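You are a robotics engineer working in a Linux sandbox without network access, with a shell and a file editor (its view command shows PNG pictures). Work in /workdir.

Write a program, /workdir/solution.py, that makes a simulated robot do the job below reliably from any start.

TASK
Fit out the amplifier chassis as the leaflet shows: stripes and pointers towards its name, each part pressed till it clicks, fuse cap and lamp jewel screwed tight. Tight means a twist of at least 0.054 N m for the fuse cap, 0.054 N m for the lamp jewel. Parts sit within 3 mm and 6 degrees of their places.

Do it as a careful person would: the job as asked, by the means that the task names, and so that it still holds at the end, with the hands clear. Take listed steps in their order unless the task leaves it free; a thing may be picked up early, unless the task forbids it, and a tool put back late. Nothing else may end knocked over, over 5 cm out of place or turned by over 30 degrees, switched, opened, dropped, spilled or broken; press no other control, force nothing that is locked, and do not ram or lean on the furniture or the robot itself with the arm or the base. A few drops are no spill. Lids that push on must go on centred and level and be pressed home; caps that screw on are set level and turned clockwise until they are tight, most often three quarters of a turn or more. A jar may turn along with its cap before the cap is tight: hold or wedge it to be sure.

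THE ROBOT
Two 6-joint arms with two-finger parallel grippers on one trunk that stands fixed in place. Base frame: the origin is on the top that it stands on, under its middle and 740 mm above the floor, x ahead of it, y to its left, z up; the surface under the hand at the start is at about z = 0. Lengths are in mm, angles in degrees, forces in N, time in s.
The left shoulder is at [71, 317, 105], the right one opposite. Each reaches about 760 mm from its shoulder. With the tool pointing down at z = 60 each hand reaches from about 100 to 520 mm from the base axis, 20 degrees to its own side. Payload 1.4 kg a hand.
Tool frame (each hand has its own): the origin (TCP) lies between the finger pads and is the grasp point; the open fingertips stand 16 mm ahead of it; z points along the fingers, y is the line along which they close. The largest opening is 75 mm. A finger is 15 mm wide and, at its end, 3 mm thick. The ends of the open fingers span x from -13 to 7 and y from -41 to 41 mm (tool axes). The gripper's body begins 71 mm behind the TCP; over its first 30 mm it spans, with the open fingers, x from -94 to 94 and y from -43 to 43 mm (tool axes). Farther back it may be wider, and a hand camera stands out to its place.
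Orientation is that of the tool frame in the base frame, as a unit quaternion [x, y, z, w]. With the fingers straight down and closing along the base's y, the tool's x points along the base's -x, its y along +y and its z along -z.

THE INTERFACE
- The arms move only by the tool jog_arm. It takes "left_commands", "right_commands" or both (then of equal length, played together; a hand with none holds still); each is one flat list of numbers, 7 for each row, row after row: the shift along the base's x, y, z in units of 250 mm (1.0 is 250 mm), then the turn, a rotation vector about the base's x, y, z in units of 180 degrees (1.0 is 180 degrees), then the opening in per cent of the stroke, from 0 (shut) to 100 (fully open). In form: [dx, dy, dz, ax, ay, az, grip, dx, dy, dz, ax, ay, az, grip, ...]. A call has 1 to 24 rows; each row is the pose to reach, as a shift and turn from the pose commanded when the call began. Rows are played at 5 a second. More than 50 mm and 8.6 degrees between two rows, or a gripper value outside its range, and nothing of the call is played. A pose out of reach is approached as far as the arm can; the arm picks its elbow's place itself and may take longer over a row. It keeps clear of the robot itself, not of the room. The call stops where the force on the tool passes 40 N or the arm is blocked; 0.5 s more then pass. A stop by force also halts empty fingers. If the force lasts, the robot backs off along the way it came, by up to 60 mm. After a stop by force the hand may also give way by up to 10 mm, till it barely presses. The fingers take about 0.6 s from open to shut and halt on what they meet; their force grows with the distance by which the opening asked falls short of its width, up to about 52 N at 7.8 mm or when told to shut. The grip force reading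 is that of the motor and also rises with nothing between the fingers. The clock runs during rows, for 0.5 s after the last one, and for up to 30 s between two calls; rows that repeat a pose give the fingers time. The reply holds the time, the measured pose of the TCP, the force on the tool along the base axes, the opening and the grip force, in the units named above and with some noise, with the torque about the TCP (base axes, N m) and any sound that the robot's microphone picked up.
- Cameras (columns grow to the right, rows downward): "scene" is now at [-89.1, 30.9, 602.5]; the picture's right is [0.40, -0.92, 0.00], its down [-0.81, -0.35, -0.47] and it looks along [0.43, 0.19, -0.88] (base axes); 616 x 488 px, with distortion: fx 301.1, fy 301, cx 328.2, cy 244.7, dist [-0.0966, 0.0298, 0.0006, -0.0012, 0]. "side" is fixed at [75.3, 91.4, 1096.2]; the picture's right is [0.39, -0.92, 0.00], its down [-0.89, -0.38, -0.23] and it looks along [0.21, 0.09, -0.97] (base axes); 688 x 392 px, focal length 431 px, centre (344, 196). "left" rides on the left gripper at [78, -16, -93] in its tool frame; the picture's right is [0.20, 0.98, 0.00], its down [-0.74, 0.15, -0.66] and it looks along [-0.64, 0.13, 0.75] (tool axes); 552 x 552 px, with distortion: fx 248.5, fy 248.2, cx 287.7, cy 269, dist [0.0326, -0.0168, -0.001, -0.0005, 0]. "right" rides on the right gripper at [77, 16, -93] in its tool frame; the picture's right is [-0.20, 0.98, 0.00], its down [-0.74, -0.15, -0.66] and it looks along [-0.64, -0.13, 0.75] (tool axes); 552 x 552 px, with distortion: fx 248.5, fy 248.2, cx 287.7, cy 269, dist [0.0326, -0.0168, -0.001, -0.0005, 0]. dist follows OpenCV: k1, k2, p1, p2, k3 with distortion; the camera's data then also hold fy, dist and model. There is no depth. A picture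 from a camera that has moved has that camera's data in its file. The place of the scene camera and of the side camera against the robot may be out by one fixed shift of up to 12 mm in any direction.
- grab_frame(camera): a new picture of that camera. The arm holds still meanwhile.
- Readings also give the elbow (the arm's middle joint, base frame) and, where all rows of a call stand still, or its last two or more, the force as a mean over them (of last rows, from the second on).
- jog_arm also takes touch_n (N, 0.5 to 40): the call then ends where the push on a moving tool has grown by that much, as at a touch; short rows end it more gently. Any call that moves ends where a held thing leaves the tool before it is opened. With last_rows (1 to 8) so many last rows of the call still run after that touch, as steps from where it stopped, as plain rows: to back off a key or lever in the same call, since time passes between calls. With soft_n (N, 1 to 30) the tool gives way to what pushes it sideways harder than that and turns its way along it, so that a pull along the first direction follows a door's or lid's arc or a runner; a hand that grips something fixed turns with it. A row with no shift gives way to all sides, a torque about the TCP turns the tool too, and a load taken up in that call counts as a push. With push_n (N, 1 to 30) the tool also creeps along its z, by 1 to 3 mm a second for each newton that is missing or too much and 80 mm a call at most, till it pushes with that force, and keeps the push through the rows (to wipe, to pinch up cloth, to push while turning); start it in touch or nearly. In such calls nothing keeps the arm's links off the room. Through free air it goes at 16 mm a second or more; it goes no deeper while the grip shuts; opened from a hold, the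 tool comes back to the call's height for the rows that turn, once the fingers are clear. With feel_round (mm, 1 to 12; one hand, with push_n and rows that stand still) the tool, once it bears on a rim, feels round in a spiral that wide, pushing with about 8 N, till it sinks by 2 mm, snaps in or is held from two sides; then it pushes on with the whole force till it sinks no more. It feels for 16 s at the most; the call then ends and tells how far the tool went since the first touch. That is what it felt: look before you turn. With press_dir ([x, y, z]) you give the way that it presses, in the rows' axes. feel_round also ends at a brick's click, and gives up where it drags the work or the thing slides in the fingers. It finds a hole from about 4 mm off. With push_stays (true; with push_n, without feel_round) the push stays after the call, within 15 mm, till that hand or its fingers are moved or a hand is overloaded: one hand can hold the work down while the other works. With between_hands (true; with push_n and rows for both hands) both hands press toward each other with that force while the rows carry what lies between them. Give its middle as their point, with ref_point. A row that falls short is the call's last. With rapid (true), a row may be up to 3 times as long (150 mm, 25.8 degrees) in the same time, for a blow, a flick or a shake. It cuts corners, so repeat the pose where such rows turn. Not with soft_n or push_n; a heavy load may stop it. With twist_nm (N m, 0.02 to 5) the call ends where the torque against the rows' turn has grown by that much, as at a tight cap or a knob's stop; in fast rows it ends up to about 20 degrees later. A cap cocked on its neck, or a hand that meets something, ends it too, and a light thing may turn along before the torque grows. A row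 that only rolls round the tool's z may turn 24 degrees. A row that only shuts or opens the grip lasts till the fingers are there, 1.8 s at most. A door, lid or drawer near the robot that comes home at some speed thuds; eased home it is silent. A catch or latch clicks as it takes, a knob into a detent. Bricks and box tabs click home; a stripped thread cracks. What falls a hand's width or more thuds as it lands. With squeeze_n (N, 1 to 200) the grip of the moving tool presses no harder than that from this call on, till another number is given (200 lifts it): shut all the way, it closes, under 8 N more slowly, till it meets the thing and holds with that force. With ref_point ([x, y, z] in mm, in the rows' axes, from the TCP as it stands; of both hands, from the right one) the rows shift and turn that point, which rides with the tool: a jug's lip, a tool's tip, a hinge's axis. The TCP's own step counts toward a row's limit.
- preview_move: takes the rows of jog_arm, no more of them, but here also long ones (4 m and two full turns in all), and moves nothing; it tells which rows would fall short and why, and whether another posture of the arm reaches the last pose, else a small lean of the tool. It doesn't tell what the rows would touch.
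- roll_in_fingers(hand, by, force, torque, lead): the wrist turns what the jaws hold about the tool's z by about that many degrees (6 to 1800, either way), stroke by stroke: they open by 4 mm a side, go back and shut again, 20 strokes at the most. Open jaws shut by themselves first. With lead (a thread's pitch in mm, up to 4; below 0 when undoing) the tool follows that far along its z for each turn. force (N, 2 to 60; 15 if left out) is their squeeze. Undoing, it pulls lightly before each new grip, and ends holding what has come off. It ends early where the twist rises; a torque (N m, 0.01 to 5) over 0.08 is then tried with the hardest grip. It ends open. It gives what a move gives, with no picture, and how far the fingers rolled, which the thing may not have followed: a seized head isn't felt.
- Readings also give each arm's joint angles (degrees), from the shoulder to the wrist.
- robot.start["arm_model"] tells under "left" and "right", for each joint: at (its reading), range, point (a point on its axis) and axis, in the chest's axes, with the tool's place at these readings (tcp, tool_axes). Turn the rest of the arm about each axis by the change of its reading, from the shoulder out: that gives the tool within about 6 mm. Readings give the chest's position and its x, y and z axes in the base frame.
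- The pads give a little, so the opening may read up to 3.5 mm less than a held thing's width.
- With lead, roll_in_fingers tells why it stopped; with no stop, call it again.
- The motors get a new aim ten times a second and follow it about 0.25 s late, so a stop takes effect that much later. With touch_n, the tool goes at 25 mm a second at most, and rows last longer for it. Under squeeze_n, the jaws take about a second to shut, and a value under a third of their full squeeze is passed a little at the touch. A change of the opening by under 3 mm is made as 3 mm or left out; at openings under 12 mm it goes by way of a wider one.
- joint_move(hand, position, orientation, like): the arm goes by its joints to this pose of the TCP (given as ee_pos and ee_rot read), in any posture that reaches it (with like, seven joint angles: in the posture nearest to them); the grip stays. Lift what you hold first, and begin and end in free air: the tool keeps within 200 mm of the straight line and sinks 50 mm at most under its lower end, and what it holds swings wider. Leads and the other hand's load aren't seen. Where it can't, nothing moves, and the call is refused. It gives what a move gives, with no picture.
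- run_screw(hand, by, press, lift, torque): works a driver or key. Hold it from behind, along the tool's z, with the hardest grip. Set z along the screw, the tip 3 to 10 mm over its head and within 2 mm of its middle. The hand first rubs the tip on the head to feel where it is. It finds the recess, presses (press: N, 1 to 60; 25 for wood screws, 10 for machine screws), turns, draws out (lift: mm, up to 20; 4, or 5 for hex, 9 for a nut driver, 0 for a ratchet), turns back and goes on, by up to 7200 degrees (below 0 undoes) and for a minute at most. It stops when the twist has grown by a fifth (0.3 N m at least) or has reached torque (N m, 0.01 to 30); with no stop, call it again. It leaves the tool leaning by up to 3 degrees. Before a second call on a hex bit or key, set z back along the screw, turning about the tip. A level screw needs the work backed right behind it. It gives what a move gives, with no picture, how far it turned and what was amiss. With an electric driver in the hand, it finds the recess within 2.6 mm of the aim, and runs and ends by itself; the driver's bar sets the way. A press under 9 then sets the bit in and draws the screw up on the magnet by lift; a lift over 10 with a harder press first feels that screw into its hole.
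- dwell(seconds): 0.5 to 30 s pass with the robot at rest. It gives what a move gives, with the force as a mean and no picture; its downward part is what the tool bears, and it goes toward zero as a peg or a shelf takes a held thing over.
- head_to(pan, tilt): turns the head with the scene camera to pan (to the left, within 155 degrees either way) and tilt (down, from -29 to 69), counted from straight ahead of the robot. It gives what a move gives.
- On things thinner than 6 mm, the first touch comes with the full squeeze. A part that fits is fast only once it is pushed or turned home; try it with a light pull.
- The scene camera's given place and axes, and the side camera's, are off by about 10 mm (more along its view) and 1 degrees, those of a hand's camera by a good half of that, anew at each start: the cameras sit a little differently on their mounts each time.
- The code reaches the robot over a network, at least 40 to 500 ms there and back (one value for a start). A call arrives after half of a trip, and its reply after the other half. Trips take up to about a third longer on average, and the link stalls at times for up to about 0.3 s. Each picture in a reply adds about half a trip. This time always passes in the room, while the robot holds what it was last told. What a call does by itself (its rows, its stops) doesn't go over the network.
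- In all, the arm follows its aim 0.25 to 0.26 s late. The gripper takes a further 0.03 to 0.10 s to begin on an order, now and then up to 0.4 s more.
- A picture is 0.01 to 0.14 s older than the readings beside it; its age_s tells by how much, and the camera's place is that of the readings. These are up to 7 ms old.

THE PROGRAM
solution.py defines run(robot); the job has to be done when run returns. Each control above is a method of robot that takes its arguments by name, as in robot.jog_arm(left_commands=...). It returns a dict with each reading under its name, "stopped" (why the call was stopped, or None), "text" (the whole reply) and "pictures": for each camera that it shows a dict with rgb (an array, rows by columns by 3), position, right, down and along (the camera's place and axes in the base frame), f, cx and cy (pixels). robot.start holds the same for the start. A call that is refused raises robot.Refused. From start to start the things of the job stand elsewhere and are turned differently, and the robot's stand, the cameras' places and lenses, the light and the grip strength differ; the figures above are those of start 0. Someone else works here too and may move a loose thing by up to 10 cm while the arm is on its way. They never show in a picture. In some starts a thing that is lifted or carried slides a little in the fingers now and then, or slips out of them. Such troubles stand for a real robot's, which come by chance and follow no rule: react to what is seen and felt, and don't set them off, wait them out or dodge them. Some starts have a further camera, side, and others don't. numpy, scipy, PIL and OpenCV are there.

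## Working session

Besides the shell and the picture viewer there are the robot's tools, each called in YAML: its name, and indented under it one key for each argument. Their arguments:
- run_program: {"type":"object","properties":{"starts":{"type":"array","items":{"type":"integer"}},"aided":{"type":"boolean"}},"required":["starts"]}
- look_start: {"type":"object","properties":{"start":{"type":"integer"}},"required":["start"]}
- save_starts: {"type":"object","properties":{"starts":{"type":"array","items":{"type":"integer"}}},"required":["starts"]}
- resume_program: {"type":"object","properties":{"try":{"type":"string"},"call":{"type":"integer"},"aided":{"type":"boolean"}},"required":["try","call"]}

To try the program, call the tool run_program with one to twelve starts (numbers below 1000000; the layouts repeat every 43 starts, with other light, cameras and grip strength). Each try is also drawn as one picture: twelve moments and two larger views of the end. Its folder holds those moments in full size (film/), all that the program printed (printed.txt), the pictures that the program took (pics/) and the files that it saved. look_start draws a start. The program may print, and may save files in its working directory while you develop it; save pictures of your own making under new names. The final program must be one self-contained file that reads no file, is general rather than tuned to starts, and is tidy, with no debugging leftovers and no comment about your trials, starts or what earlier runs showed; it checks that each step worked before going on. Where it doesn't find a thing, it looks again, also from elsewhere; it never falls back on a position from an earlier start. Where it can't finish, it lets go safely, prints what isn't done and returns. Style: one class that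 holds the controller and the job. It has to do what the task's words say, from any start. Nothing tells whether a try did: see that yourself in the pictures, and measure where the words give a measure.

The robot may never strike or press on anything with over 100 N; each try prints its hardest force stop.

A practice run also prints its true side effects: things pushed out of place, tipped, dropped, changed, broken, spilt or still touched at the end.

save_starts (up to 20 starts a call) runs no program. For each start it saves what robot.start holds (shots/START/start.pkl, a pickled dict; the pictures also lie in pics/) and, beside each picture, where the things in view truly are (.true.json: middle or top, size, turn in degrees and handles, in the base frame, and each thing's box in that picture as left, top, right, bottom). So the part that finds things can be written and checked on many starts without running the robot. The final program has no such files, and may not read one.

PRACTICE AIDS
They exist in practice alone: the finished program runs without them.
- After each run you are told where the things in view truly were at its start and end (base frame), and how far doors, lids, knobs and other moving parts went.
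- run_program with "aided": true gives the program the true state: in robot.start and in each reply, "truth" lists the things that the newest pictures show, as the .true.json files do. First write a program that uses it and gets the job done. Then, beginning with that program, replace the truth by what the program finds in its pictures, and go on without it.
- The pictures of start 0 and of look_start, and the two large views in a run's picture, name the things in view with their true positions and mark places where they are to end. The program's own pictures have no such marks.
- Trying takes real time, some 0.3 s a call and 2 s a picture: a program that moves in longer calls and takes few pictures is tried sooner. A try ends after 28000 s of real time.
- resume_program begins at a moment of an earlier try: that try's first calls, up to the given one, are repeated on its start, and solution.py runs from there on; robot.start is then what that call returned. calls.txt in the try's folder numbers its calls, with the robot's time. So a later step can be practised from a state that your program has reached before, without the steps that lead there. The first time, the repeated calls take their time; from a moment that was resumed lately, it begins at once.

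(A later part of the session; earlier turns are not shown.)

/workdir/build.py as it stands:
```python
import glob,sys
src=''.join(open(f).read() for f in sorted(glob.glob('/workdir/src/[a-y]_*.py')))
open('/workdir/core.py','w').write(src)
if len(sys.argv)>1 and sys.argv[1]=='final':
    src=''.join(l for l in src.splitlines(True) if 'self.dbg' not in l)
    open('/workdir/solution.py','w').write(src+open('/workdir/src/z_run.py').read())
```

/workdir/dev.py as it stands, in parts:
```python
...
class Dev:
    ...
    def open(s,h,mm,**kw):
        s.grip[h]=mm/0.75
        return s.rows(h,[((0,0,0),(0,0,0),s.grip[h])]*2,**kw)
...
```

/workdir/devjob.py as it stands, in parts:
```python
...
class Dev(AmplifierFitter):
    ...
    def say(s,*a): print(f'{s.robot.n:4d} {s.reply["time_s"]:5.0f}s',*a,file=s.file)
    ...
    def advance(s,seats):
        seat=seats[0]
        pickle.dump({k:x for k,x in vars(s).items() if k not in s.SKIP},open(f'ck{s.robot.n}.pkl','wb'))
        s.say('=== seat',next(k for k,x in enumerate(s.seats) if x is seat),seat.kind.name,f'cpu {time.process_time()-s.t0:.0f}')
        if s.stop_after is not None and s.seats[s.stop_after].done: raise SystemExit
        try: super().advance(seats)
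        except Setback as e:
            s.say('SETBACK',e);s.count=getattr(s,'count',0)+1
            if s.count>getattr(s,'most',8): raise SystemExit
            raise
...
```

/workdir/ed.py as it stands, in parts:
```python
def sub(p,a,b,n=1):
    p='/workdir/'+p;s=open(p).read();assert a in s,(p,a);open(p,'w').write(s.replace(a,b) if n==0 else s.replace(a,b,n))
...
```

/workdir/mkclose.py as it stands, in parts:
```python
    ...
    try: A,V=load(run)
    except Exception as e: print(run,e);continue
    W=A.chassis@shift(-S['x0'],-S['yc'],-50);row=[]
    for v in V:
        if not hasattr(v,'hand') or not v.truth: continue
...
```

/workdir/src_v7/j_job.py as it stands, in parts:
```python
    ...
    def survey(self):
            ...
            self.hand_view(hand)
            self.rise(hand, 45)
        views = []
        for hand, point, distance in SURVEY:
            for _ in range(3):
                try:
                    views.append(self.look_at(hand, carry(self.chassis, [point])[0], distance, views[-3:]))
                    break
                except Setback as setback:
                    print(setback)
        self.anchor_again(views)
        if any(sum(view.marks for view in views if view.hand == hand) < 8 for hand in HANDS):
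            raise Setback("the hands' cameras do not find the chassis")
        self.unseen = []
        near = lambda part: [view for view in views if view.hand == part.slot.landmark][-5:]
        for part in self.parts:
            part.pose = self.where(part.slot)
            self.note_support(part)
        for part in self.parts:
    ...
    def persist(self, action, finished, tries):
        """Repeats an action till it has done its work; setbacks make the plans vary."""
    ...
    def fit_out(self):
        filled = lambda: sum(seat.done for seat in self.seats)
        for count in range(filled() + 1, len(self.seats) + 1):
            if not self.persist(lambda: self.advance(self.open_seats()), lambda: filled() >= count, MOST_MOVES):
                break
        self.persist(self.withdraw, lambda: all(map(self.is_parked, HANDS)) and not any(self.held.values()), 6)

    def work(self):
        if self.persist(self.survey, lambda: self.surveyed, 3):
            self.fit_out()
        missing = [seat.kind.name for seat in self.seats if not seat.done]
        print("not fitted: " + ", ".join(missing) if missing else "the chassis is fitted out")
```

```bash
cd /workdir && cat src/h_move.py src/i_hand.py
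```

```text
    # ------------------------------------------------------------ choosing a move

    def where(self, spot):
        """Pose of a part that is at home in a spot."""
        return self.place(spot.landmark) @ spot.local

    def fixture_pose(self, spot):
        return self.place(spot.landmark) @ spot.fixture.local

    def grasp_costs(self, hand, kind, grasps, pose, layers, rise, push=0.0):
        """What each grasp of a part at this pose costs; infinite if it can't be made.

        The hand comes and goes along its fingers, the part goes straight up or down by the rise."""
        tools = pose @ grasps.tool
        costs = np.full(tools.shape[:2], np.inf)
        near = (tools[..., 2, 2] < 0.2) & (carry(tools, kind.hand[::7])[..., 2].min(-1) > 0)
        near[near] = self.joint_room(hand, self.joints_for(hand, tools[near])) > 1.5
        tools, style = tools[near], np.nonzero(near)[0]
        stations = np.stack([*(tools @ shift(0, 0, -share * grasps.retreat[style]) for share in (0, 0.5, 1)),
                             shift(0, 0, rise / 2) @ tools, shift(0, 0, rise) @ tools], 1)
        joints = self.joints_for(hand, stations)
        room, strain = self.joint_room(hand, joints).min(1), 0
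        if push:
            pushing = joints[:, 0] + (push + 6) * GIVE * self.levers(hand, joints[:, 0], inverse(grasps.tool[near])[:, :3, 3])
            camera = carry(self.links(hand, pushing)[-1], box_points(*HAND_BOXES[2], 35)) - self.base[hand]
            room, strain = np.minimum(room, self.joint_room(hand, pushing)), self.strain(hand, joints[:, 0], pushing)
            room[(np.linalg.norm(camera[..., :2], axis=-1).min(1) < 62) | (strain > 1.05)] = -1
        margin = np.where(room > 1.5, MARGINS[-1], -99.0)
        for k, points in enumerate([kind.hand, *[gripper_points(kind.opening)] * 2, kind.hand, kind.hand]):
            margin[margin >= 0] = np.minimum(margin[margin >= 0], clearance(layers, stations[margin >= 0, k], points))
        cost = 10 / (1 + margin.clip(0) / 1.5) + 4 / (1 + room.clip(0) / 4) + grasps.cost[style] + 5 * strain ** 3
        costs[near] = np.where(margin >= 0, cost + self.doubt * self.rng.uniform(size=len(cost)), np.inf)
        return costs

    def has_room(self, kind, spot, layers):
        """Whether a part fits into a spot and can be lowered into it."""
        pose = self.where(spot)
        body = carry(pose, kind.hull)
        body = body[(kind.hull[:, 2] > spot.sunk + 4) & (body[:, 2] > self.ground(pose[None, :3, 3])[0] + 6)]
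        return not len(body) or clearance(layers, np.eye(4), body) >= 2

    def free_spots(self, part, layers, poses):
        """Some bare places, well apart, where a part could rest in one of these poses."""
        spots, lying = [], len(poses) > 1
        grid = carry(self.chassis, level_grid((-30, 30, 0), 160, 480, 10).reshape(-1, 3))
        grid[:, 2] = self.ground(grid)
        bare = layers[-1][map_cells(grid)] < grid[:, 2] + MARGINS[-1] + 1
        for step in MARGINS[-1] * turn("z", np.arange(0, 360, 45))[:, :3, 0]:
            bare &= self.ground(grid + step) == grid[:, 2]
        grid = grid[bare]
        near = part.pose[:3, 3] if lying else (part.pose[:3, 3] + self.chassis[:3, 3]) / 2
        for _ in range(7 if lying else 14):
            if not len(grid):
                break
            point = grid[np.linalg.norm(grid - near, axis=1).argmin()]
            grid = grid[np.linalg.norm(grid - point, axis=1) > 65]
            spots += [make_spot("chassis", inverse(self.chassis) @ shift(*point) @ pose) for pose in poses]
        return spots

    def stands(self, part, layers):
        """The spots in which a part can stand for a while."""
        if part.kind.holder is None:
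            spots = self.free_spots(part, layers, [np.eye(4)])
        else:
            spots = [holder for holder in self.holders if suits(holder, part)]
        return [spot for spot in spots if self.has_room(part.kind, spot, layers)]

    def berths(self, part, layers, pose):
        """The spots in which a part can be laid down in a pose, whichever way it then points."""
        spots = self.free_spots(part, layers, turn("z", np.arange(0, 360, 30)) @ pose)
        return [spot for spot in spots if self.has_room(part.kind, spot, layers)]

    def plan_move(self, part, seat):
        """The first of the moves that take a part to a seat best, directly or by way of other spots, or None."""
        kind, count = part.kind, len(AZIMUTHS)
        ways = kind.grasps if is_upright(part.pose) else kind.side_grasps
        layers = {hand: self.obstacles(hand, [part]) for hand in HANDS}

        def costs(pose, sunk, push=0.0):
            return np.array([self.grasp_costs(hand, kind, ways, pose, layers[hand], sunk + RISE, push) for hand in HANDS])

        def stop(spot, grasps, onward):
            return SimpleNamespace(spot=spot, grasps=grasps, onward=onward)

        here = costs(part.pose, part.sunk)
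        for tried in part.tried:
            gaps = inverse(tried) @ part.pose @ ways.tool
            here += FAILED * ((np.linalg.norm(gaps[..., :3, 3], axis=-1) < 10) & (np.trace(gaps, axis1=-2, axis2=-1) > 3.9))
        onward = np.where((AZIMUTHS == 0) | (not (kind.pointed and seat.final)), 0.0, np.inf)
        blind = BLIND * ways.blind * (seat.final and kind.holder is not None)
        stops = [stop(seat, costs(self.where(seat), seat.sunk, kind.push * seat.final) + blind, onward)]
        if kind.socket and not self.has_room(kind, seat, layers["left"]) or not np.isfinite(here).any():
            return None
        best = None
        for detours in range(4):
            if detours:
                spots = self.stands(part, layers["left"])
                if detours > 1 and not is_upright(part.pose):
                    spots = self.berths(part, layers["left"], kind.lying)
                for spot, later in product(spots, [list(stops)]):
                    grasps, onward = costs(self.where(spot), spot.sunk), np.full(count, np.inf)
                    for after in later if np.isfinite(grasps).any() else ():
                        moves = turn_costs(grasps, after.grasps).min((0, 1, 2))
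                        onward = np.minimum(onward, turn_costs(moves, after.onward).min(0) + DETOUR)
                    stops.append(stop(spot, grasps, onward))
            for option in stops:
                if option.spot.final and kind.pointed and not part.turn_known:
                    continue
                onward = option.onward
                if kind.pointed and not part.turn_known:
                    onward = onward.min() + is_upright(part.pose) * 10 * (1 - np.cos(np.radians(AZIMUTHS)))
                totals = turn_costs(here, option.grasps) + onward + 1e-3 * np.abs(wrapped(AZIMUTHS))
                if totals.min() < (best.cost if best else np.inf):
                    hand, style, azimuth, swing = np.unravel_index(totals.argmin(), totals.shape)
                    best = SimpleNamespace(
                        cost=totals.min(), part=part, hand=list(HANDS)[hand], grasp=ways.tool[style, azimuth],
                        retreat=ways.retreat[style], spot=option.spot, yaw=AZIMUTHS[swing])
            if best and best.cost < 14 + 30 * detours:
                break
        return best

    def choose_move(self, seats):
        """The best next move towards filling one of these seats, or None."""
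        moves, wanted = [], []
        for part in sorted(self.loose_parts(), key=lambda part: not is_upright(part.pose)):
            seat = next((seat for seat in seats if seat.kind is part.kind), None)
            if seat and (is_upright(part.pose) or not moves):
                wanted.append(part)
                moves += filter(None, [self.plan_move(part, seat)])
        move = min(moves, key=lambda move: move.cost, default=None)
        if move is None or move.cost > AWKWARD:
            return self.make_room(move.part if move else wanted[0], move is None) or move
        return move

    def make_room(self, blocked, desperate):
        """A move that takes a neighbour out of the way of a part, or None."""
        def effort(without):
            return min(self.grasp_costs(hand, blocked.kind, blocked.kind.side_grasps, blocked.pose,
                                        self.obstacles(hand, without), RISE).min() for hand in HANDS)

        gap = lambda point: np.linalg.norm((point - middle(blocked))[:2])
        neighbours = [part for part in self.loose_parts() if part is not blocked and gap(middle(part)) < 140]
        efforts, now = [effort([blocked, part]) for part in neighbours], effort([blocked])
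        for k in np.lexsort(([gap(middle(part)) for part in neighbours], efforts)):
            if desperate or efforts[k] < now - 3:
                part = neighbours[k]
                spots = self.stands(part, self.obstacles("left", [part]))
                moves = [self.plan_move(part, spot) for spot in spots if gap(self.where(spot)[:3, 3]) > 140]
                if any(moves):
                    return min(filter(None, moves), key=lambda move: move.cost)

    # ------------------------------------------------------------ handling a part

    def holds(self, hand):
        return self.reply[hand + "_opening"] > max(self.held[hand].kind.width - 7, 2.5)

    def pick(self, move):
        """Takes a part and lifts it clear of its holder."""
        hand, part, kind = move.hand, move.part, move.part.kind
        tool, planned = part.pose @ move.grasp, part.pose
        self.set_opening(hand, kind.opening)
        self.travel(hand, self.joints_for(hand, tool @ shift(0, 0, -move.retreat)))
        for attempt in range(5):
            self.settle(hand)
            view = self.steady_view(hand)
            if not self.measure(part, [view]) and not part.trusted:
                self.lose(part)
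                self.glide(hand, tool @ shift(0, 0, -move.retreat))
                raise Setback(f"a {kind.name} is not where it was")
            turned = heading((inverse(planned) @ part.pose)[:3, 0])
            moved = np.linalg.norm((part.pose - planned)[:3, 3])
            if moved > 15 or attempt == 0 and (abs(turned) > 20 or moved > 6):
                raise Setback(f"a {kind.name} stands otherwise than it seemed")
            tool = part.pose @ turn("z", -turned) @ move.grasp
            part.tried += [] if attempt else [tool]
            if attempt and (np.abs((inverse(view.tool) @ tool)[:3, 3]) < np.multiply((1.2, 1.5, 1.2), attempt)).all():
                break
            self.glide(hand, tool @ inverse(view.wobble))
        self.set_opening(hand, 0, squeeze_n=kind.squeeze)
        self.held[hand] = part
        if not self.holds(hand) or self.reply[hand + "_opening"] > 2 * kind.radius + 2:
            self.let_go(hand, move.retreat)
            self.lose(part)
            raise Setback(f"the {hand} hand did not get hold of a {kind.name}")
        part.in_hand = inverse(view.tool) @ part.pose
        part.in_hand = shift(0, -part.in_hand[1, 3], 0) @ part.in_hand
        if not (move.spot.final and kind.pointed):
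            move.yaw += turned
        self.clicked, rise = bool(part.spot and part.spot.final), part.sunk + RISE
        part.sunk, part.spot, part.slid = 0, None, False
        part.lost_at, part.rejected, part.tried = [], [], []
        part.shaky = part.lay = not is_upright(part.pose)
        self.glide(hand, shift(0, 0, rise) @ tool @ inverse(view.wobble), 6)
        self.rise(hand, RISE)
        self.back_out(hand)

    def let_go(self, hand, retreat):
        """Opens the fingers and draws them back."""
        part, self.held[hand] = self.held[hand], None
        self.set_opening(hand, part.kind.opening)
        self.glide(hand, self.true_tool(hand, self.aimed_joints(hand)) @ shift(0, 0, -retreat))

    def measure_held(self, hand, view, turn_counts):
        """Measures how a part sits in the fingers: as before, unless it has clearly slid along its axis or tipped."""
        part = self.held[hand]
        kind, gripped, local = part.kind, view.tool @ part.in_hand, inverse(part.in_hand)
        frame = gripped @ shift(0, 0, local[2, 3]) @ turn("z", heading(local[:3, 1]) - 90)
        within = inverse(frame) @ gripped
        ends = lambda pose: project(view, carry(pose, [(0, 0, kind.stem * bool(kind.holder)), (0, 0, kind.height)]))
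        shown = lambda pose: len(self.part_outline(view, part, pose, kind)[0]) + 1
        self.prepare([view], part)

        def fit(start, spread, reaches, penalty):
            part.pose, support = self.fit_part(part, start @ within, [view], spread, start, reaches=reaches)
            support *= min(shown(part.pose) / shown(gripped), 1) ** 0.5
            stripe = self.stripe_scores(part, view, np.arange(-12, 13, 3))[0].max() if kind.stripe and part.turn_known else 0
            return support + 0.1 * self.paint_scores(kind, part.pose[None], [view])[0] + 0.4 * stripe - penalty, part.pose

        fits = [fit(frame @ shift(0, 0, z), (0.3, 0.3, 3, 0.2, 0.3, 0), (6, 2), kind.blur) for z in range(-24, 13, 6)]
        if part.shaky:
            aside = 3 if part.lay else 1
            spread = np.array((aside, 1e-3, 4, 1e-3, 10, 1e-3))
            painted = to_pose(search(lambda steps: self.paint_scores(kind, frame @ to_pose(steps) @ within, [view])
                                     - 0.01 * ((steps / spread) ** 2).sum(1), spread, 4, 600))
            for start in (painted, *turn("y", np.arange(-24, 25, 8))):
                fits.append(fit(frame @ start, (aside, 0, 4, 0, 5, 0), (12, 5, 2), 0.1 if part.lay else 0.12))
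        firm = fit(frame, (0.3, 0.3, 0.3, 0.2, 0.3, 0), (3, 2), 0)[0]
        score, part.pose = max(fits, key=lambda found: found[0])
        self.dbg = firm, score, np.linalg.norm(ends(part.pose) - ends(gripped), axis=1).max()
        if score > firm and np.linalg.norm(ends(part.pose) - ends(gripped), axis=1).max() > 4:
            part.slid, part.turn_known = True, False
        else:
            part.pose = gripped
        part.in_hand = inverse(view.tool) @ part.pose
        if turn_counts:
            self.find_turn(part, [view])
            if not part.turn_known:
                raise Setback(f"it does not show how a {kind.name} is turned")
            part.in_hand = inverse(view.tool) @ part.pose

    def sight_goal(self, hand, spot, yaw):
        """Looks at the held part and its spot; returns the tool's pose at which it is at home there."""
        part = self.held[hand]
        self.settle(hand)
        view = self.steady_view(hand)
        if not self.holds(hand):
            raise Setback(f"a {part.kind.name} has slipped out of the fingers")
        self.measure_held(hand, view, spot.final and part.kind.pointed)
        goal = self.where(spot) @ turn("z", yaw)
        if spot.fixture and (spot.landmark != "chassis" or view.marks < 4):
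            expected = self.fixture_pose(spot)
            seen, support = self.fit_part(spot.fixture, expected, [view], (1.5, 1.5, 1.5, 0, 0, 0), reaches=(7, 2.5))
            self.dbg_holder = support
            if support > 0.45:
                goal = seen @ inverse(expected) @ goal
        return goal @ inverse(part.in_hand) @ inverse(view.wobble)

    def lower(self, hand, tool, top, bottom):
        """Lowers the held part with a slight wobble; returns how far above its goal it stays."""
        count = 4 * int(min(top - bottom, 40) / 4)
        heights = [*np.linspace(top, bottom, count + 2), bottom, bottom]
        wobble = np.outer([1, 1, -1, -1] * (count // 4) + [0.5, -0.5, 0, 0], DITHER)
        self.play(hand, self.joints_for(hand, shift(0, 0, heights) @ tool) + wobble)
        return self.foot_gap(hand, self.held[hand], tool)[2]

    def foot_gap(self, hand, part, tool):
        """How far a part's foot is from where it would be with the tool at a pose."""
        return ((self.tool(hand) - tool) @ part.in_hand)[:3, 3]

    def press(self, hand, part, tool):
        """Presses a part straight down, harder and harder, till it clicks, leans or slides in the fingers.

        Pins that don't sink under a light push stand beside their holes; they are not forced."""
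        joints = self.joints_for(hand, tool)
        lead = GIVE * self.levers(hand, joints, part.in_hand[:3, 3])
        forces = np.arange(part.kind.push + 13)
        forces = forces[self.strain(hand, joints, joints + np.outer(forces, lead)) < 1.05]
        forces = np.linspace(0, forces[-1], int(forces[-1] / 6.4) + 2)
        aside, top = np.zeros(2), -np.inf
        try:
            for before, force in zip(forces, forces[1:]):
                gap = self.foot_gap(hand, part, tool)
                top = max(top, gap[2])
                beside = part.kind.holder and before > 10 and top - gap[2] < 1.6
                if self.clicked or beside or np.linalg.norm(gap[:2]) > 4 + 0.3 * before or gap[2] < -7:
                    break
                aside -= gap[:2]
                part.shaky |= force > 15
                joints = self.joints_for(hand, shift(*aside, 0) @ tool)
                self.play(hand, joints + np.outer([*np.linspace(before, force, 7)[1:], force], lead))
        finally:
            eased = shift(0, 0, min(self.foot_gap(hand, part, tool)[2], 0)) @ tool
            self.follow(hand, [self.joints_for(hand, eased)], 8)
        return self.clicked

    def press_on_top(self, hand, part, tool):
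        """Presses a part that stands on its seat home with the fingertips."""
        tips = carry(tool, [(0, 0, 16)])[0]
        tool = shift(*carry(part.pose, [(0, 0, part.kind.height + 1)])[0] - tips) @ tool
        part.in_hand = inverse(tool) @ part.pose
        self.set_opening(hand, 13)
        self.travel(hand, self.joints_for(hand, shift(0, 0, RISE) @ tool))
        self.settle(hand)
        self.glide(hand, tool, 6)
        self.clicked = False
        part.spot.done = self.press(hand, part, tool)
        self.rise(hand, 2 * RISE)

    def feel_height(self, hand, spot, tool):
        """Touches a holder's top with the held part's foot; returns the tool's height at which the part is at home in it."""
        steps = np.outer([1, -1], tool[:3, 1]) * min(spot.fixture.kind.radius, 11.5)
        places = shift(*steps[:, :2].T, 0) @ tool
        beside = places[clearance(self.obstacles(hand), shift(0, 0, spot.sunk + 2) @ places, self.hand_points(hand)).argmax()]
        self.glide(hand, shift(0, 0, spot.sunk + RISE) @ beside, 6)
        error = self.lower(hand, beside, spot.sunk + RISE, spot.sunk - 10) - (spot.sunk - 1)
        self.glide(hand, shift(0, 0, spot.sunk + error + 6) @ beside, 6)
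        return tool[2, 3] + error

    def put(self, hand, spot, yaw, retreat):
        """Puts the held part into a spot, presses it home if that is its seat, and lets go."""
        part = self.held[hand]
        kind, rest, snaps = part.kind, part.kind.rest * spot.final, spot.final and part.kind.push > 0
        above = lambda height: shift(0, 0, spot.sunk + height) @ tool
        tool = self.where(spot) @ turn("z", yaw) @ inverse(part.in_hand)
        waits = self.joints_for(hand, above(np.array([2, 1.5, 1]) * RISE))
        self.travel(hand, waits[self.joint_room(hand, waits).clip(None, 1.5).argmax()])
        tool, felt = self.sight_goal(hand, spot, yaw), None
        for offset in np.array(PECKS, float):
            if part.slid and clearance(self.obstacles(hand), tool, gripper_points(self.reply[hand + "_opening"])) < -1.5:
                raise Setback(f"a {kind.name} sits too badly in the fingers")
            if felt is None and spot.sunk and not spot.final and (part.lay or part.slid):
                felt = tool[2, 3] = self.feel_height(hand, spot, tool)
            self.glide(hand, above(4), 6)
            tool = self.sight_goal(hand, spot, yaw)
            if felt is not None:
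                tool[2, 3], offset = felt, 2 * offset
            tool = shift(*turn("z", heading(tool[:3, 1]) - 90)[:3, :2] @ offset) @ tool
            self.glide(hand, above(3), 6)
            self.clicked = False
            height = self.lower(hand, tool, spot.sunk + 3, rest - (5 if spot.sunk or part.lay else 2))
            depth = spot.sunk - rest
            if not spot.sunk or height - rest < (max(4.5, depth / 3) if snaps else min(4 if spot.final else 6, depth / 2)):
                if snaps and height - rest > 4.5:
                    tool = shift(0, 0, height - rest) @ tool
                if not snaps or self.press(hand, part, tool) or kind.holder is None:
                    break
            askew = spot.final and np.linalg.norm(self.foot_gap(hand, part, tool)[:2]) > 5
            self.glide(hand, above(6), 6)
            if askew:
                raise Setback(f"a {kind.name} is pushed aside at its place")
        else:
            raise Setback(f"a {kind.name} does not go into its place")
        part.pose = self.where(spot) @ turn("z", yaw)
        if not snaps:
            self.glide(hand, shift(0, 0, height - 1) @ tool)
        if spot.landmark in HANDS:
            self.set_landmark(spot.landmark, self.place(spot.landmark))
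        self.note_support(part)
        self.let_go(hand, retreat)
        spot.done = self.clicked if snaps else spot.final and not kind.screwed
        if snaps and not spot.done:
            self.press_on_top(hand, part, tool)

    def set_aside(self, hand):
        """Stands or lays the held part wherever the hand can put it down as it holds it."""
        part, layers = self.held[hand], self.obstacles(hand)
        part.pose, part.slid, part.turn_known = self.tool(hand) @ part.in_hand, True, False
        grasps = SimpleNamespace(tool=turn("z", AZIMUTHS)[None] @ inverse(part.in_hand), cost=np.zeros(1), retreat=np.full(1, 35))
        as_held = part.pose - shift(*part.pose[:2, 3], carry(part.pose, part.kind.cloud)[:, 2].min()) + np.eye(4)
        for pose in (None, part.kind.lying, as_held):
            spots = self.stands(part, layers) if pose is None else self.berths(part, layers, pose)
            costs = np.array([self.grasp_costs(hand, part.kind, grasps, self.where(spot), layers, spot.sunk + RISE)[0] for spot in spots])
            if np.isfinite(costs).any():
                best, azimuth = np.unravel_index((costs + self.rng.uniform(0, 3, costs.shape)).argmin(), costs.shape)
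                self.put(hand, spots[best], AZIMUTHS[azimuth], grasps.retreat[0])
                return self.check(part, hand)
        raise Setback(f"there is no place to put a {part.kind.name} down")

    def screw(self, part):
        """Turns a cap that rests on its thread clockwise, stroke by stroke, till two strokes meet a clear twist."""
        kind, seat = part.kind, part.spot
        style = np.flatnonzero(kind.grasps.tilt == 0)[0]
        options = []
        for hand in HANDS:
            costs = self.grasp_costs(hand, kind, kind.grasps, self.where(seat), self.obstacles(hand, [part]), RISE)[style]
            for steps, first in product(range(4, 13), range(len(costs))):
                options.append((np.roll(costs, -first)[:steps + 1].max() - 0.6 * steps, hand, AZIMUTHS[first], 10 * steps))
        cost, hand, end, stroke = min(options)
        if not np.isfinite(cost):
            raise Setback(f"no hand has room to turn the {kind.name}")
        retreat = kind.grasps.retreat[style]

        def tool(angle, height):
            return shift(0, 0, height) @ self.where(seat) @ turn("z", end + angle) @ kind.grasps.tool[style, 0]

        self.set_opening(hand, kind.opening)
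        self.travel(hand, self.joints_for(hand, tool(stroke, kind.rest + retreat)))
        self.settle(hand)
        view = self.steady_view(hand)
        if not self.measure(part, [view]):
            self.lose(part)
            raise Setback(f"the {kind.name} is not on its thread")
        joints = lambda angles, height: self.joints_for(hand, tool(angles, height) @ inverse(view.wobble))
        self.glide(hand, tool(stroke, kind.rest) @ inverse(view.wobble))
        twists, marks = [], np.linspace(stroke, 0, int(stroke / 25) + 2)
        while not seat.done and len(twists) * stroke < MOST_TURNS * 360:
            height = kind.rest * max(1 - len(twists) * stroke / 720, 0) + 1
            self.follow(hand, joints(marks[::-1] if twists else marks[:1], height))
            self.settle(hand, 1.2)
            self.set_opening(hand, 0, squeeze_n=kind.squeeze)
            moments = []
            for start, stop in zip(marks, marks[1:]):
                self.follow(hand, joints(np.linspace(start, stop, 3)[1:], height - 7))
                moments.append(self.reply[hand + "_moment"][2])
            self.follow(hand, joints(marks[-1:], height))
            self.set_opening(hand, kind.opening)
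            twists.append(np.array(moments))
            twist = np.array(twists[-2:]) - np.median(twists[:2])
            seat.done = len(twists) > 2 and min(*twist.max(1), np.median(twist[-1])) > TIGHT
        self.glide(hand, tool(0, retreat))
        if not seat.done:
            raise Setback(f"the {kind.name} does not come tight")
```

```bash
cd /workdir && cat ed.py && python3 - <<'E'
import re
p='src/j_job.py';s=open(p).read()
s=s.replace('''            except Setback as setback:
                print(setback)
                self.doubt = min''','''            except Exception as setback:
                print(setback)
                self.doubt = min''')
s=s.replace('''        if self.persist(self.survey, lambda: self.surveyed, 3):
            self.fit_out()
        missing = [seat.kind.name for seat in self.seats if not seat.done]
''','''        if not self.persist(self.survey, lambda: self.surveyed, 3):
            return print("the chassis was not found, so nothing is fitted")
        self.fit_out()
        missing = [seat.kind.name for seat in self.seats if not seat.done]
''')
open(p,'w').write(s)
p='devjob.py';s=open(p).read()
s=s.replace('''        except Setback as e:
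            s.say('SETBACK',e);''','''        except Exception as e:
            if not isinstance(e,Setback): s.say('CRASH',traceback.format_exc());print('CRASH')
            s.say('SETBACK',e);''')
open(p,'w').write(s)
E
python3 build.py && ./full.sh "A.most=12" && tail -12 src/j_job.py && cat src/f_see.py
```

```text
def sub(p,a,b,n=1):
    p='/workdir/'+p;s=open(p).read();assert a in s,(p,a);open(p,'w').write(s.replace(a,b) if n==0 else s.replace(a,b,n))
def between(p,a,b,new):
    p='/workdir/'+p;s=open(p).read();i=s.index(a);j=s.index(b,i) if b else len(s);open(p,'w').write(s[:i]+new+s[j:])
        filled = lambda: sum(seat.done for seat in self.seats)
        for count in range(filled() + 1, len(self.seats) + 1):
            if not self.persist(lambda: self.advance(self.open_seats()), lambda: filled() >= count, MOST_MOVES):
                break
        self.persist(self.withdraw, lambda: all(map(self.is_parked, HANDS)) and not any(self.held.values()), 6)

    def work(self):
        if not self.persist(self.survey, lambda: self.surveyed, 3):
            return print("the chassis was not found, so nothing is fitted")
        self.fit_out()
        missing = [seat.kind.name for seat in self.seats if not seat.done]
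        print("not fitted: " + ", ".join(missing) if missing else "the chassis is fitted out")

    # ------------------------------------------------------------ placing the cameras

    def make_view(self, picture):
        axes = Rotation.from_matrix(np.array([picture["right"], picture["down"], picture["along"]]).T)
        pose = shift(*picture["position"])
        pose[:3, :3] = axes.as_matrix()
        rgb = np.asarray(picture["rgb"], np.float32)
        return SimpleNamespace(
            pose=pose, rgb=rgb, grey=rgb.mean(2), gradients=gradients(rgb), free=np.ones(rgb.shape[:2], np.float32),
            focal=np.array([picture["f"], picture.get("fy", picture["f"])]), fixes={}, marks=0,
            centre=np.array([picture["cx"], picture["cy"]]), dist=picture.get("dist", np.zeros(5)))

    def grab(self, camera):
        return self.make_view(self.robot.grab_frame(camera=camera)["pictures"][camera])

    def hand_view(self, hand):
        """A picture from a hand's camera, placed by the arm's readings and calibration."""
        view = self.grab(hand)
        self.mount.setdefault(hand, inverse(self.read[hand]) @ view.pose)
        self.read[hand] = view.pose @ inverse(self.mount[hand])
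        view.hand, view.joints, view.opening = hand, self.joints(hand), self.reply[hand + "_opening"]
        self.place_view(view)
        if hand not in self.finger_fix and self.held[hand] is None:
            self.fit_fingers(view)
        self.mask_gripper(view)
        view.grey_level = self.grey_level(view)
        return view

    def steady_view(self, hand):
        """A view from the resting hand, placed exactly by the chassis and the trays where it shows them."""
        view = self.hand_view(hand)
        self.anchor(view)
        return view

    def grey_level(self, view):
        """The colour that the trays' grey has in a view, as its exposure changes from picture to picture."""
        def shown(name, half_x, half_y, height):
            points = carry(self.place(name), level_grid((0, 0, height), half_x, half_y, 10).reshape(-1, 3))
            return sample(view.rgb, project(view, points[in_sight(view, points) & ~self.behind_chassis(view, points)])) + 1

        floors = np.vstack([shown(side, 110, 110, TRAY_FLOOR) for side in HANDS])
        greys = self.greys[view.hand]
        if len(floors) > 50:
            greys.append(np.median(floors, 0))
        usual = np.median(greys, 0) if greys else np.full(3, 110.0)
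        levels = np.concatenate([floors[:, 1], shown("chassis", 100, 140, 0.5)[:, 1] / CHASSIS_SHADE])
        return (usual * (np.median(levels) / usual[1] if len(levels) > 30 else 1)).astype(np.float32)

    def anchor(self, view):
        """Finds the landmarks in a view and improves the calibration by them."""
        known = sum(fix.hand == view.hand for fix in self.fixes)
        spread = np.repeat([(14, 3), (6, 1.2), (4, 0.8), (3, 0.6), (2, 0.4)][min(known, 4)], 3)
        if known < 4:
            self.sight_chassis(view, spread)
        self.fix_by_marks(view, spread, 4.0)
        self.fix_by_marks(view, spread, 2.0)
        if known or view.fixes:
            for side in HANDS:
                self.fix_by_tray(view, side, spread)
        if view.fixes:
            self.note_fixes(view)
            self.calibrate()
        self.place_view(view)

    def anchor_again(self, views):
        """Goes over earlier views once more, now that the calibration tells closely where their landmarks are."""
        spread = np.repeat((2, 0.4), 3)
        self.fixes = [fix for fix in self.fixes if not any(fix.joints is view.joints for view in views)]
        for view in views:
            view.fixes = {}
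            self.place_view(view)
            self.fix_by_marks(view, spread, 4.0)
            self.fix_by_marks(view, spread, 2.0)
            for side in HANDS:
                self.fix_by_tray(view, side, spread)
            if view.fixes:
                self.note_fixes(view)
        self.calibrate()
        for view in views:
            self.place_view(view)

    def place_view(self, view):
        """Sets the pose of a view from the arm's readings and from the landmarks found in it."""
        tool, mount = self.true_tool(view.hand, view.joints), self.camera_mount(view.hand)
        information, pull = np.diag(WOBBLE ** -2.0), np.zeros(6)
        for index, (seen, known) in view.fixes.items():
            information = information + known
            pull += known @ to_step(inverse(tool) @ self.places[index] @ seen @ inverse(mount))
        view.wobble = to_pose(np.linalg.solve(information, pull))
        view.tool = tool @ view.wobble
        view.pose = view.tool @ mount

    def finger_lines(self, hand, opening):
        for outline, side in zip(FINGER_OUTLINES, (HANDS[hand], -HANDS[hand])):
            yield side, (outline + [0, opening / 2, 0]) * [1, side, 1]

    def mask_gripper(self, view):
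        """Marks the pixels that the gripper leaves free."""
        shapes = [[(x, y, z) for x in (8, -62) for y in (-65, 65) for z in (-63, -130)]]
        for side, line in self.finger_lines(view.hand, view.opening):
            root = (FINGER_ROOT + [0, view.opening / 2, 0]) * [1, side, 1]
            shapes += [line[1:6], np.vstack([line[:2], line[5:], root])]
        for corners in shapes:
            pixels = np.round(project(view, carry(view.tool, corners))).astype(np.int32)
            cv2.fillConvexPoly(view.free, cv2.convexHull(pixels), 0)
        view.free = cv2.erode(view.free, np.ones((5, 5)), borderValue=0)

    def fit_fingers(self, view):
        """Finds from the open fingers' outline how the camera truly sits on the hand."""
        points, tangents = [], []
        for side, line in self.finger_lines(view.hand, view.opening):
            for a, b in zip(line, line[1:]):
                count = max(3, int(np.linalg.norm(b - a) / 2))
                points += list(a + (b - a) * (np.arange(count)[:, None] + 0.5) / count)
                tangents += [unit(b - a) * side] * count
        nominal = view.pose @ inverse(self.mount[view.hand])
        step, information, support = fit_outline(
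            lambda step: [(view, nominal @ to_pose(step), np.array(points), np.array(tangents), np.ones(len(points)))],
            CALIBRATION_SPREAD[6:12], (30, 12, 4, 2.5))
        if support > 0.5:
            self.finger_fix[view.hand] = step, np.linalg.cholesky(information + 1e-6 * np.eye(6)).T
            self.calibration[view.hand][6:12] = step
            self.place_view(view)

    def mark_scores(self, view, reach):
        """For each mark in sight: its place and how well the picture matches it at shifts of up to a reach."""
        for (_, place, width, height), (picture, mask) in zip(MARKS, self.mark_pictures):
            area = carry(self.chassis, level_grid(place, height / 2 + 1.5, width / 2 + 1, 3).reshape(-1, 3))
            if not in_sight(view, area).all():
                continue
            half_x, half_y = (np.array(picture.shape) // 2 + round(reach / MARK_PITCH)) * MARK_PITCH
            patch = sample(view.grey, project(view, carry(self.chassis, level_grid(place, half_x, half_y, MARK_PITCH))))
            scores = cv2.matchTemplate(patch, picture, cv2.TM_CCOEFF_NORMED, mask=mask)
            yield np.array(place, float), np.nan_to_num(scores, posinf=0, neginf=0).clip(-1, 1)

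    def sight_chassis(self, view, spread):
        """Turns and shifts a view roughly to where it must be to show the marks as it does."""
        reach = round(3 * spread[0] + 12 * spread[3])
        found = list(self.mark_scores(view, reach))
        if len(found) < 5:
            return
        places = np.array([place for place, _ in found])
        tables = [cv2.GaussianBlur(cv2.dilate(scores.clip(0.3) ** 2, np.ones((5, 5))), (0, 0), 2) for _, scores in found]
        eye = inverse(self.chassis) @ view.pose

        def score(steps):
            rays = carry(eye @ inverse(to_pose(steps)) @ inverse(eye), places) - eye[:3, 3]
            gaps = eye[:3, 3] + rays * ((places[:, 2] - eye[2, 3]) / rays[..., 2])[..., None] - places
            cells = (reach - gaps[..., 1::-1]) / MARK_PITCH
            return sum(sample(table, cells[:, k]) for k, table in enumerate(tables))

        view.pose = view.pose @ to_pose(search(score, spread, 8, 12000))
        view.tool = view.pose @ inverse(self.camera_mount(view.hand))

    def fix_by_marks(self, view, spread, reach):
        """Places a view exactly by the names and sockets of the chassis."""
        places, pixels = [], []
        for place, scores in self.mark_scores(view, reach):
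            row, column = np.unravel_index(scores.argmax(), scores.shape)
            if scores[row, column] > 0.7 and 0 < row < len(scores) - 1 and 0 < column < len(scores) - 1:
                cell = np.array([row + peak_offset(*scores[row - 1:row + 2, column]),
                                 column + peak_offset(*scores[row, column - 1:column + 2])])
                places.append(place)
                pixels.append(project(view, carry(self.chassis, [place + [*(reach - cell * MARK_PITCH), 0]]))[0])
        view.marks = 0
        view.fixes.pop(self.landmark["chassis"], None)
        if len(places) < 2:
            return self.place_view(view)
        points, start, mount = carry(self.chassis, places), view.tool, self.camera_mount(view.hand)

        def misses(step):
            view.tool = start @ to_pose(step)
            view.pose = view.tool @ mount
            return (project(view, points) - pixels).ravel() / 0.15

        step = np.zeros(6)
        for scale in (30, 10, 4, 2, 2):
            gaps = misses(step)
            slopes = np.array([misses(step + 0.01 * e) - gaps for e in np.eye(6)]).T / 0.01
            weights = np.repeat(1 / (1 + (gaps.reshape(-1, 2) ** 2).sum(1) / scale ** 2), 2)
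            information = slopes.T * weights @ slopes
            step -= np.linalg.solve(information + np.diag(spread ** -2.0), slopes.T @ (weights * gaps) + step / spread ** 2)
        view.marks = int((np.linalg.norm(misses(step).reshape(-1, 2), axis=1) < 4).sum())
        if view.marks >= (2 if spread[0] <= 2 else 5):
            view.fixes[self.landmark["chassis"]] = inverse(self.chassis) @ view.pose, information
        else:
            self.place_view(view)

    def fix_by_tray(self, view, side, spread):
        """Finds where a view stands to a tray by the tray's grey edge against the wood."""
        index = self.landmark[side]
        sightings = sum(index in fix.indices for fix in self.fixes)
        spread = spread + np.repeat((0, 0) if sightings > 1 else (4, 0.5), 3)
        in_tool = inverse(view.tool) @ self.places[index]
        points, tangents = tray_outline(carry(inverse(self.places[index]), view.pose[None, :3, 3])[0])
        placed = carry(self.places[index], points)
        shown = in_sight(view, placed) & ~self.behind_chassis(view, placed)
        shown &= np.linalg.norm(placed - view.pose[:3, 3], axis=1) < 450
        if shown.sum() < 45:
            return
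        red, _, blue = cv2.split(cv2.GaussianBlur(view.rgb / view.grey_level, (0, 0), 0.6))
        greyest = cv2.erode(np.log((red + 0.1) / (blue + 0.1)), np.ones((9, 9)))[..., None]
        warmth = SimpleNamespace(**vars(view))
        warmth.gradients = [slope * (greyest < 0.17) for slope in gradients(160 * (red - blue))]
        points, tangents = carry(in_tool, points[shown]), tangents[shown] @ in_tool[:3, :3].T
        step, information, support = fit_outline(
            lambda step: [(warmth, view.tool @ to_pose(step), points, tangents, -np.ones(len(points)))],
            spread, (6 * spread[0], 6, 3, 2.5))
        if support > 0.56:
            view.fixes[index] = inverse(view.tool @ to_pose(step) @ in_tool) @ view.pose, information * 0.5

    def behind_chassis(self, view, points):
        line = carry(inverse(self.chassis), np.linspace(points, view.pose[:3, 3], 60)[1:])
        return np.any([(line > (x0, y0, -99)).all(-1) & (line < (x1, y1, top)).all(-1)
                       for x0, x1, y0, y1, top in FURNITURE], (0, 1))

    def note_fixes(self, view):
        """Keeps for the calibration how a view stood to its landmarks; all of them share the arm's wobble."""
        indices = (list(view.fixes) * 3)[:3]
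        blocks = [view.fixes[index][1] * (k < len(view.fixes)) for k, index in enumerate(indices)]
        stacked = np.vstack(blocks)
        information = block_diag(*blocks) - stacked @ np.linalg.solve(sum(blocks) + np.diag(WOBBLE ** -2.0), stacked.T)
        values, vectors = np.linalg.eigh(information)
        self.fixes.append(SimpleNamespace(
            hand=view.hand, joints=view.joints, indices=indices, seen=[view.fixes[index][0] for index in indices],
            root=(vectors * np.sqrt(values.clip(0))).T))

    def calibrate(self):
        """Fits both arms' errors and the landmarks' places to all the views that show landmarks."""
        start = np.array(self.places)
        fixes = {hand: [np.array([getattr(fix, key) for fix in self.fixes if fix.hand == hand])
                        for key in ("joints", "indices", "seen", "root")] for hand in HANDS}
        size = 2 * len(CALIBRATION_MEAN)

        def misses(x):
            moves = x[size:].reshape(-1, 3)
            places = start @ shift(moves[:, 0], moves[:, 1], 0) @ turn("z", moves[:, 2])
            self.places = list(places)
            rows = [(moves / [30, 30, 4]).ravel()]
            for hand, calibration in zip(HANDS, x[:size].reshape(2, -1)):
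                self.calibration[hand] = calibration.copy()
                rows.append((calibration - CALIBRATION_MEAN) / CALIBRATION_SPREAD)
                if hand in self.finger_fix:
                    step, root = self.finger_fix[hand]
                    rows.append(root @ (calibration[6:12] - step))
                joints, indices, seen, roots = fixes[hand]
                if len(joints):
                    tools = places[indices] @ seen @ inverse(self.camera_mount(hand))
                    gaps = small_step(inverse(self.true_tool(hand, joints))[:, None] @ tools)
                    rows.append(np.einsum("nij,nj->ni", roots, gaps.reshape(-1, 18)).ravel())
            return np.concatenate(rows)

        guess = np.concatenate([*self.calibration.values(), np.zeros(3 * len(start))])
        return misses(least_squares(misses, guess, loss="soft_l1", f_scale=2.0, max_nfev=8, ftol=1e-3, x_scale="jac").x)

    def set_landmark(self, name, pose):
        """Sets where the chassis or a tray is thought to be; earlier views no longer bear on it, as it may have moved."""
        self.landmark[name] = len(self.places)
        self.places.append(pose)

    def find_chassis(self, view):
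        """How well a picture of the scene camera shows the chassis, and the chassis' rough pose in it."""
        pitch = 3.0
        grid = level_grid((330, 0, CHASSIS_TOP + 14), 330, 720, pitch)
        ground = np.log(sample(view.rgb, project(view, grid)).min(2) + 20)
        ground -= cv2.GaussianBlur(ground, (0, 0), 8)
        plan = level_grid(0, 114, 150, pitch)
        window = np.ones(plan.shape[:2], np.float32)
        contrast = np.sqrt(cv2.matchTemplate(ground ** 2, window, cv2.TM_CCORR) + 0.01 * window.size)
        best = (-1, None)
        for yaw in range(-44, 45, 2):
            local = carry(turn("z", -yaw), plan)
            drawn = np.zeros(plan.shape[:2], np.float32)
            for name, place, width, height in MARKS:
                gap = local[..., :2] - place[:2]
                if name in PIN_RINGS:
                    drawn += np.linalg.norm(gap, axis=-1) < width * 0.8
                else:
                    drawn += 0.4 * (np.abs(gap) < (height / 2, width / 2)).all(-1)
            drawn = cv2.GaussianBlur(drawn, (0, 0), 1) - cv2.GaussianBlur(drawn, (0, 0), 8)
            _, score, _, (column, row) = cv2.minMaxLoc(
                cv2.matchTemplate(ground, drawn, cv2.TM_CCOEFF) / np.linalg.norm(drawn) / contrast)
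            if score > best[0]:
                x, y, _ = grid[row + len(plan) // 2, column + plan.shape[1] // 2]
                best = (score, shift(x, y, CHASSIS_TOP) @ turn("z", yaw))
        return best
```

```bash
cd /workdir && python3 - <<'E'
from ed import *
sub('src/j_job.py','''            return print("the chassis was not found, so nothing is fitted")
''','''            print("the chassis was not found, so nothing is fitted")
            return
''')
E
python3 build.py && ./full.sh "A.most=12"
```

```text
(no output)
```

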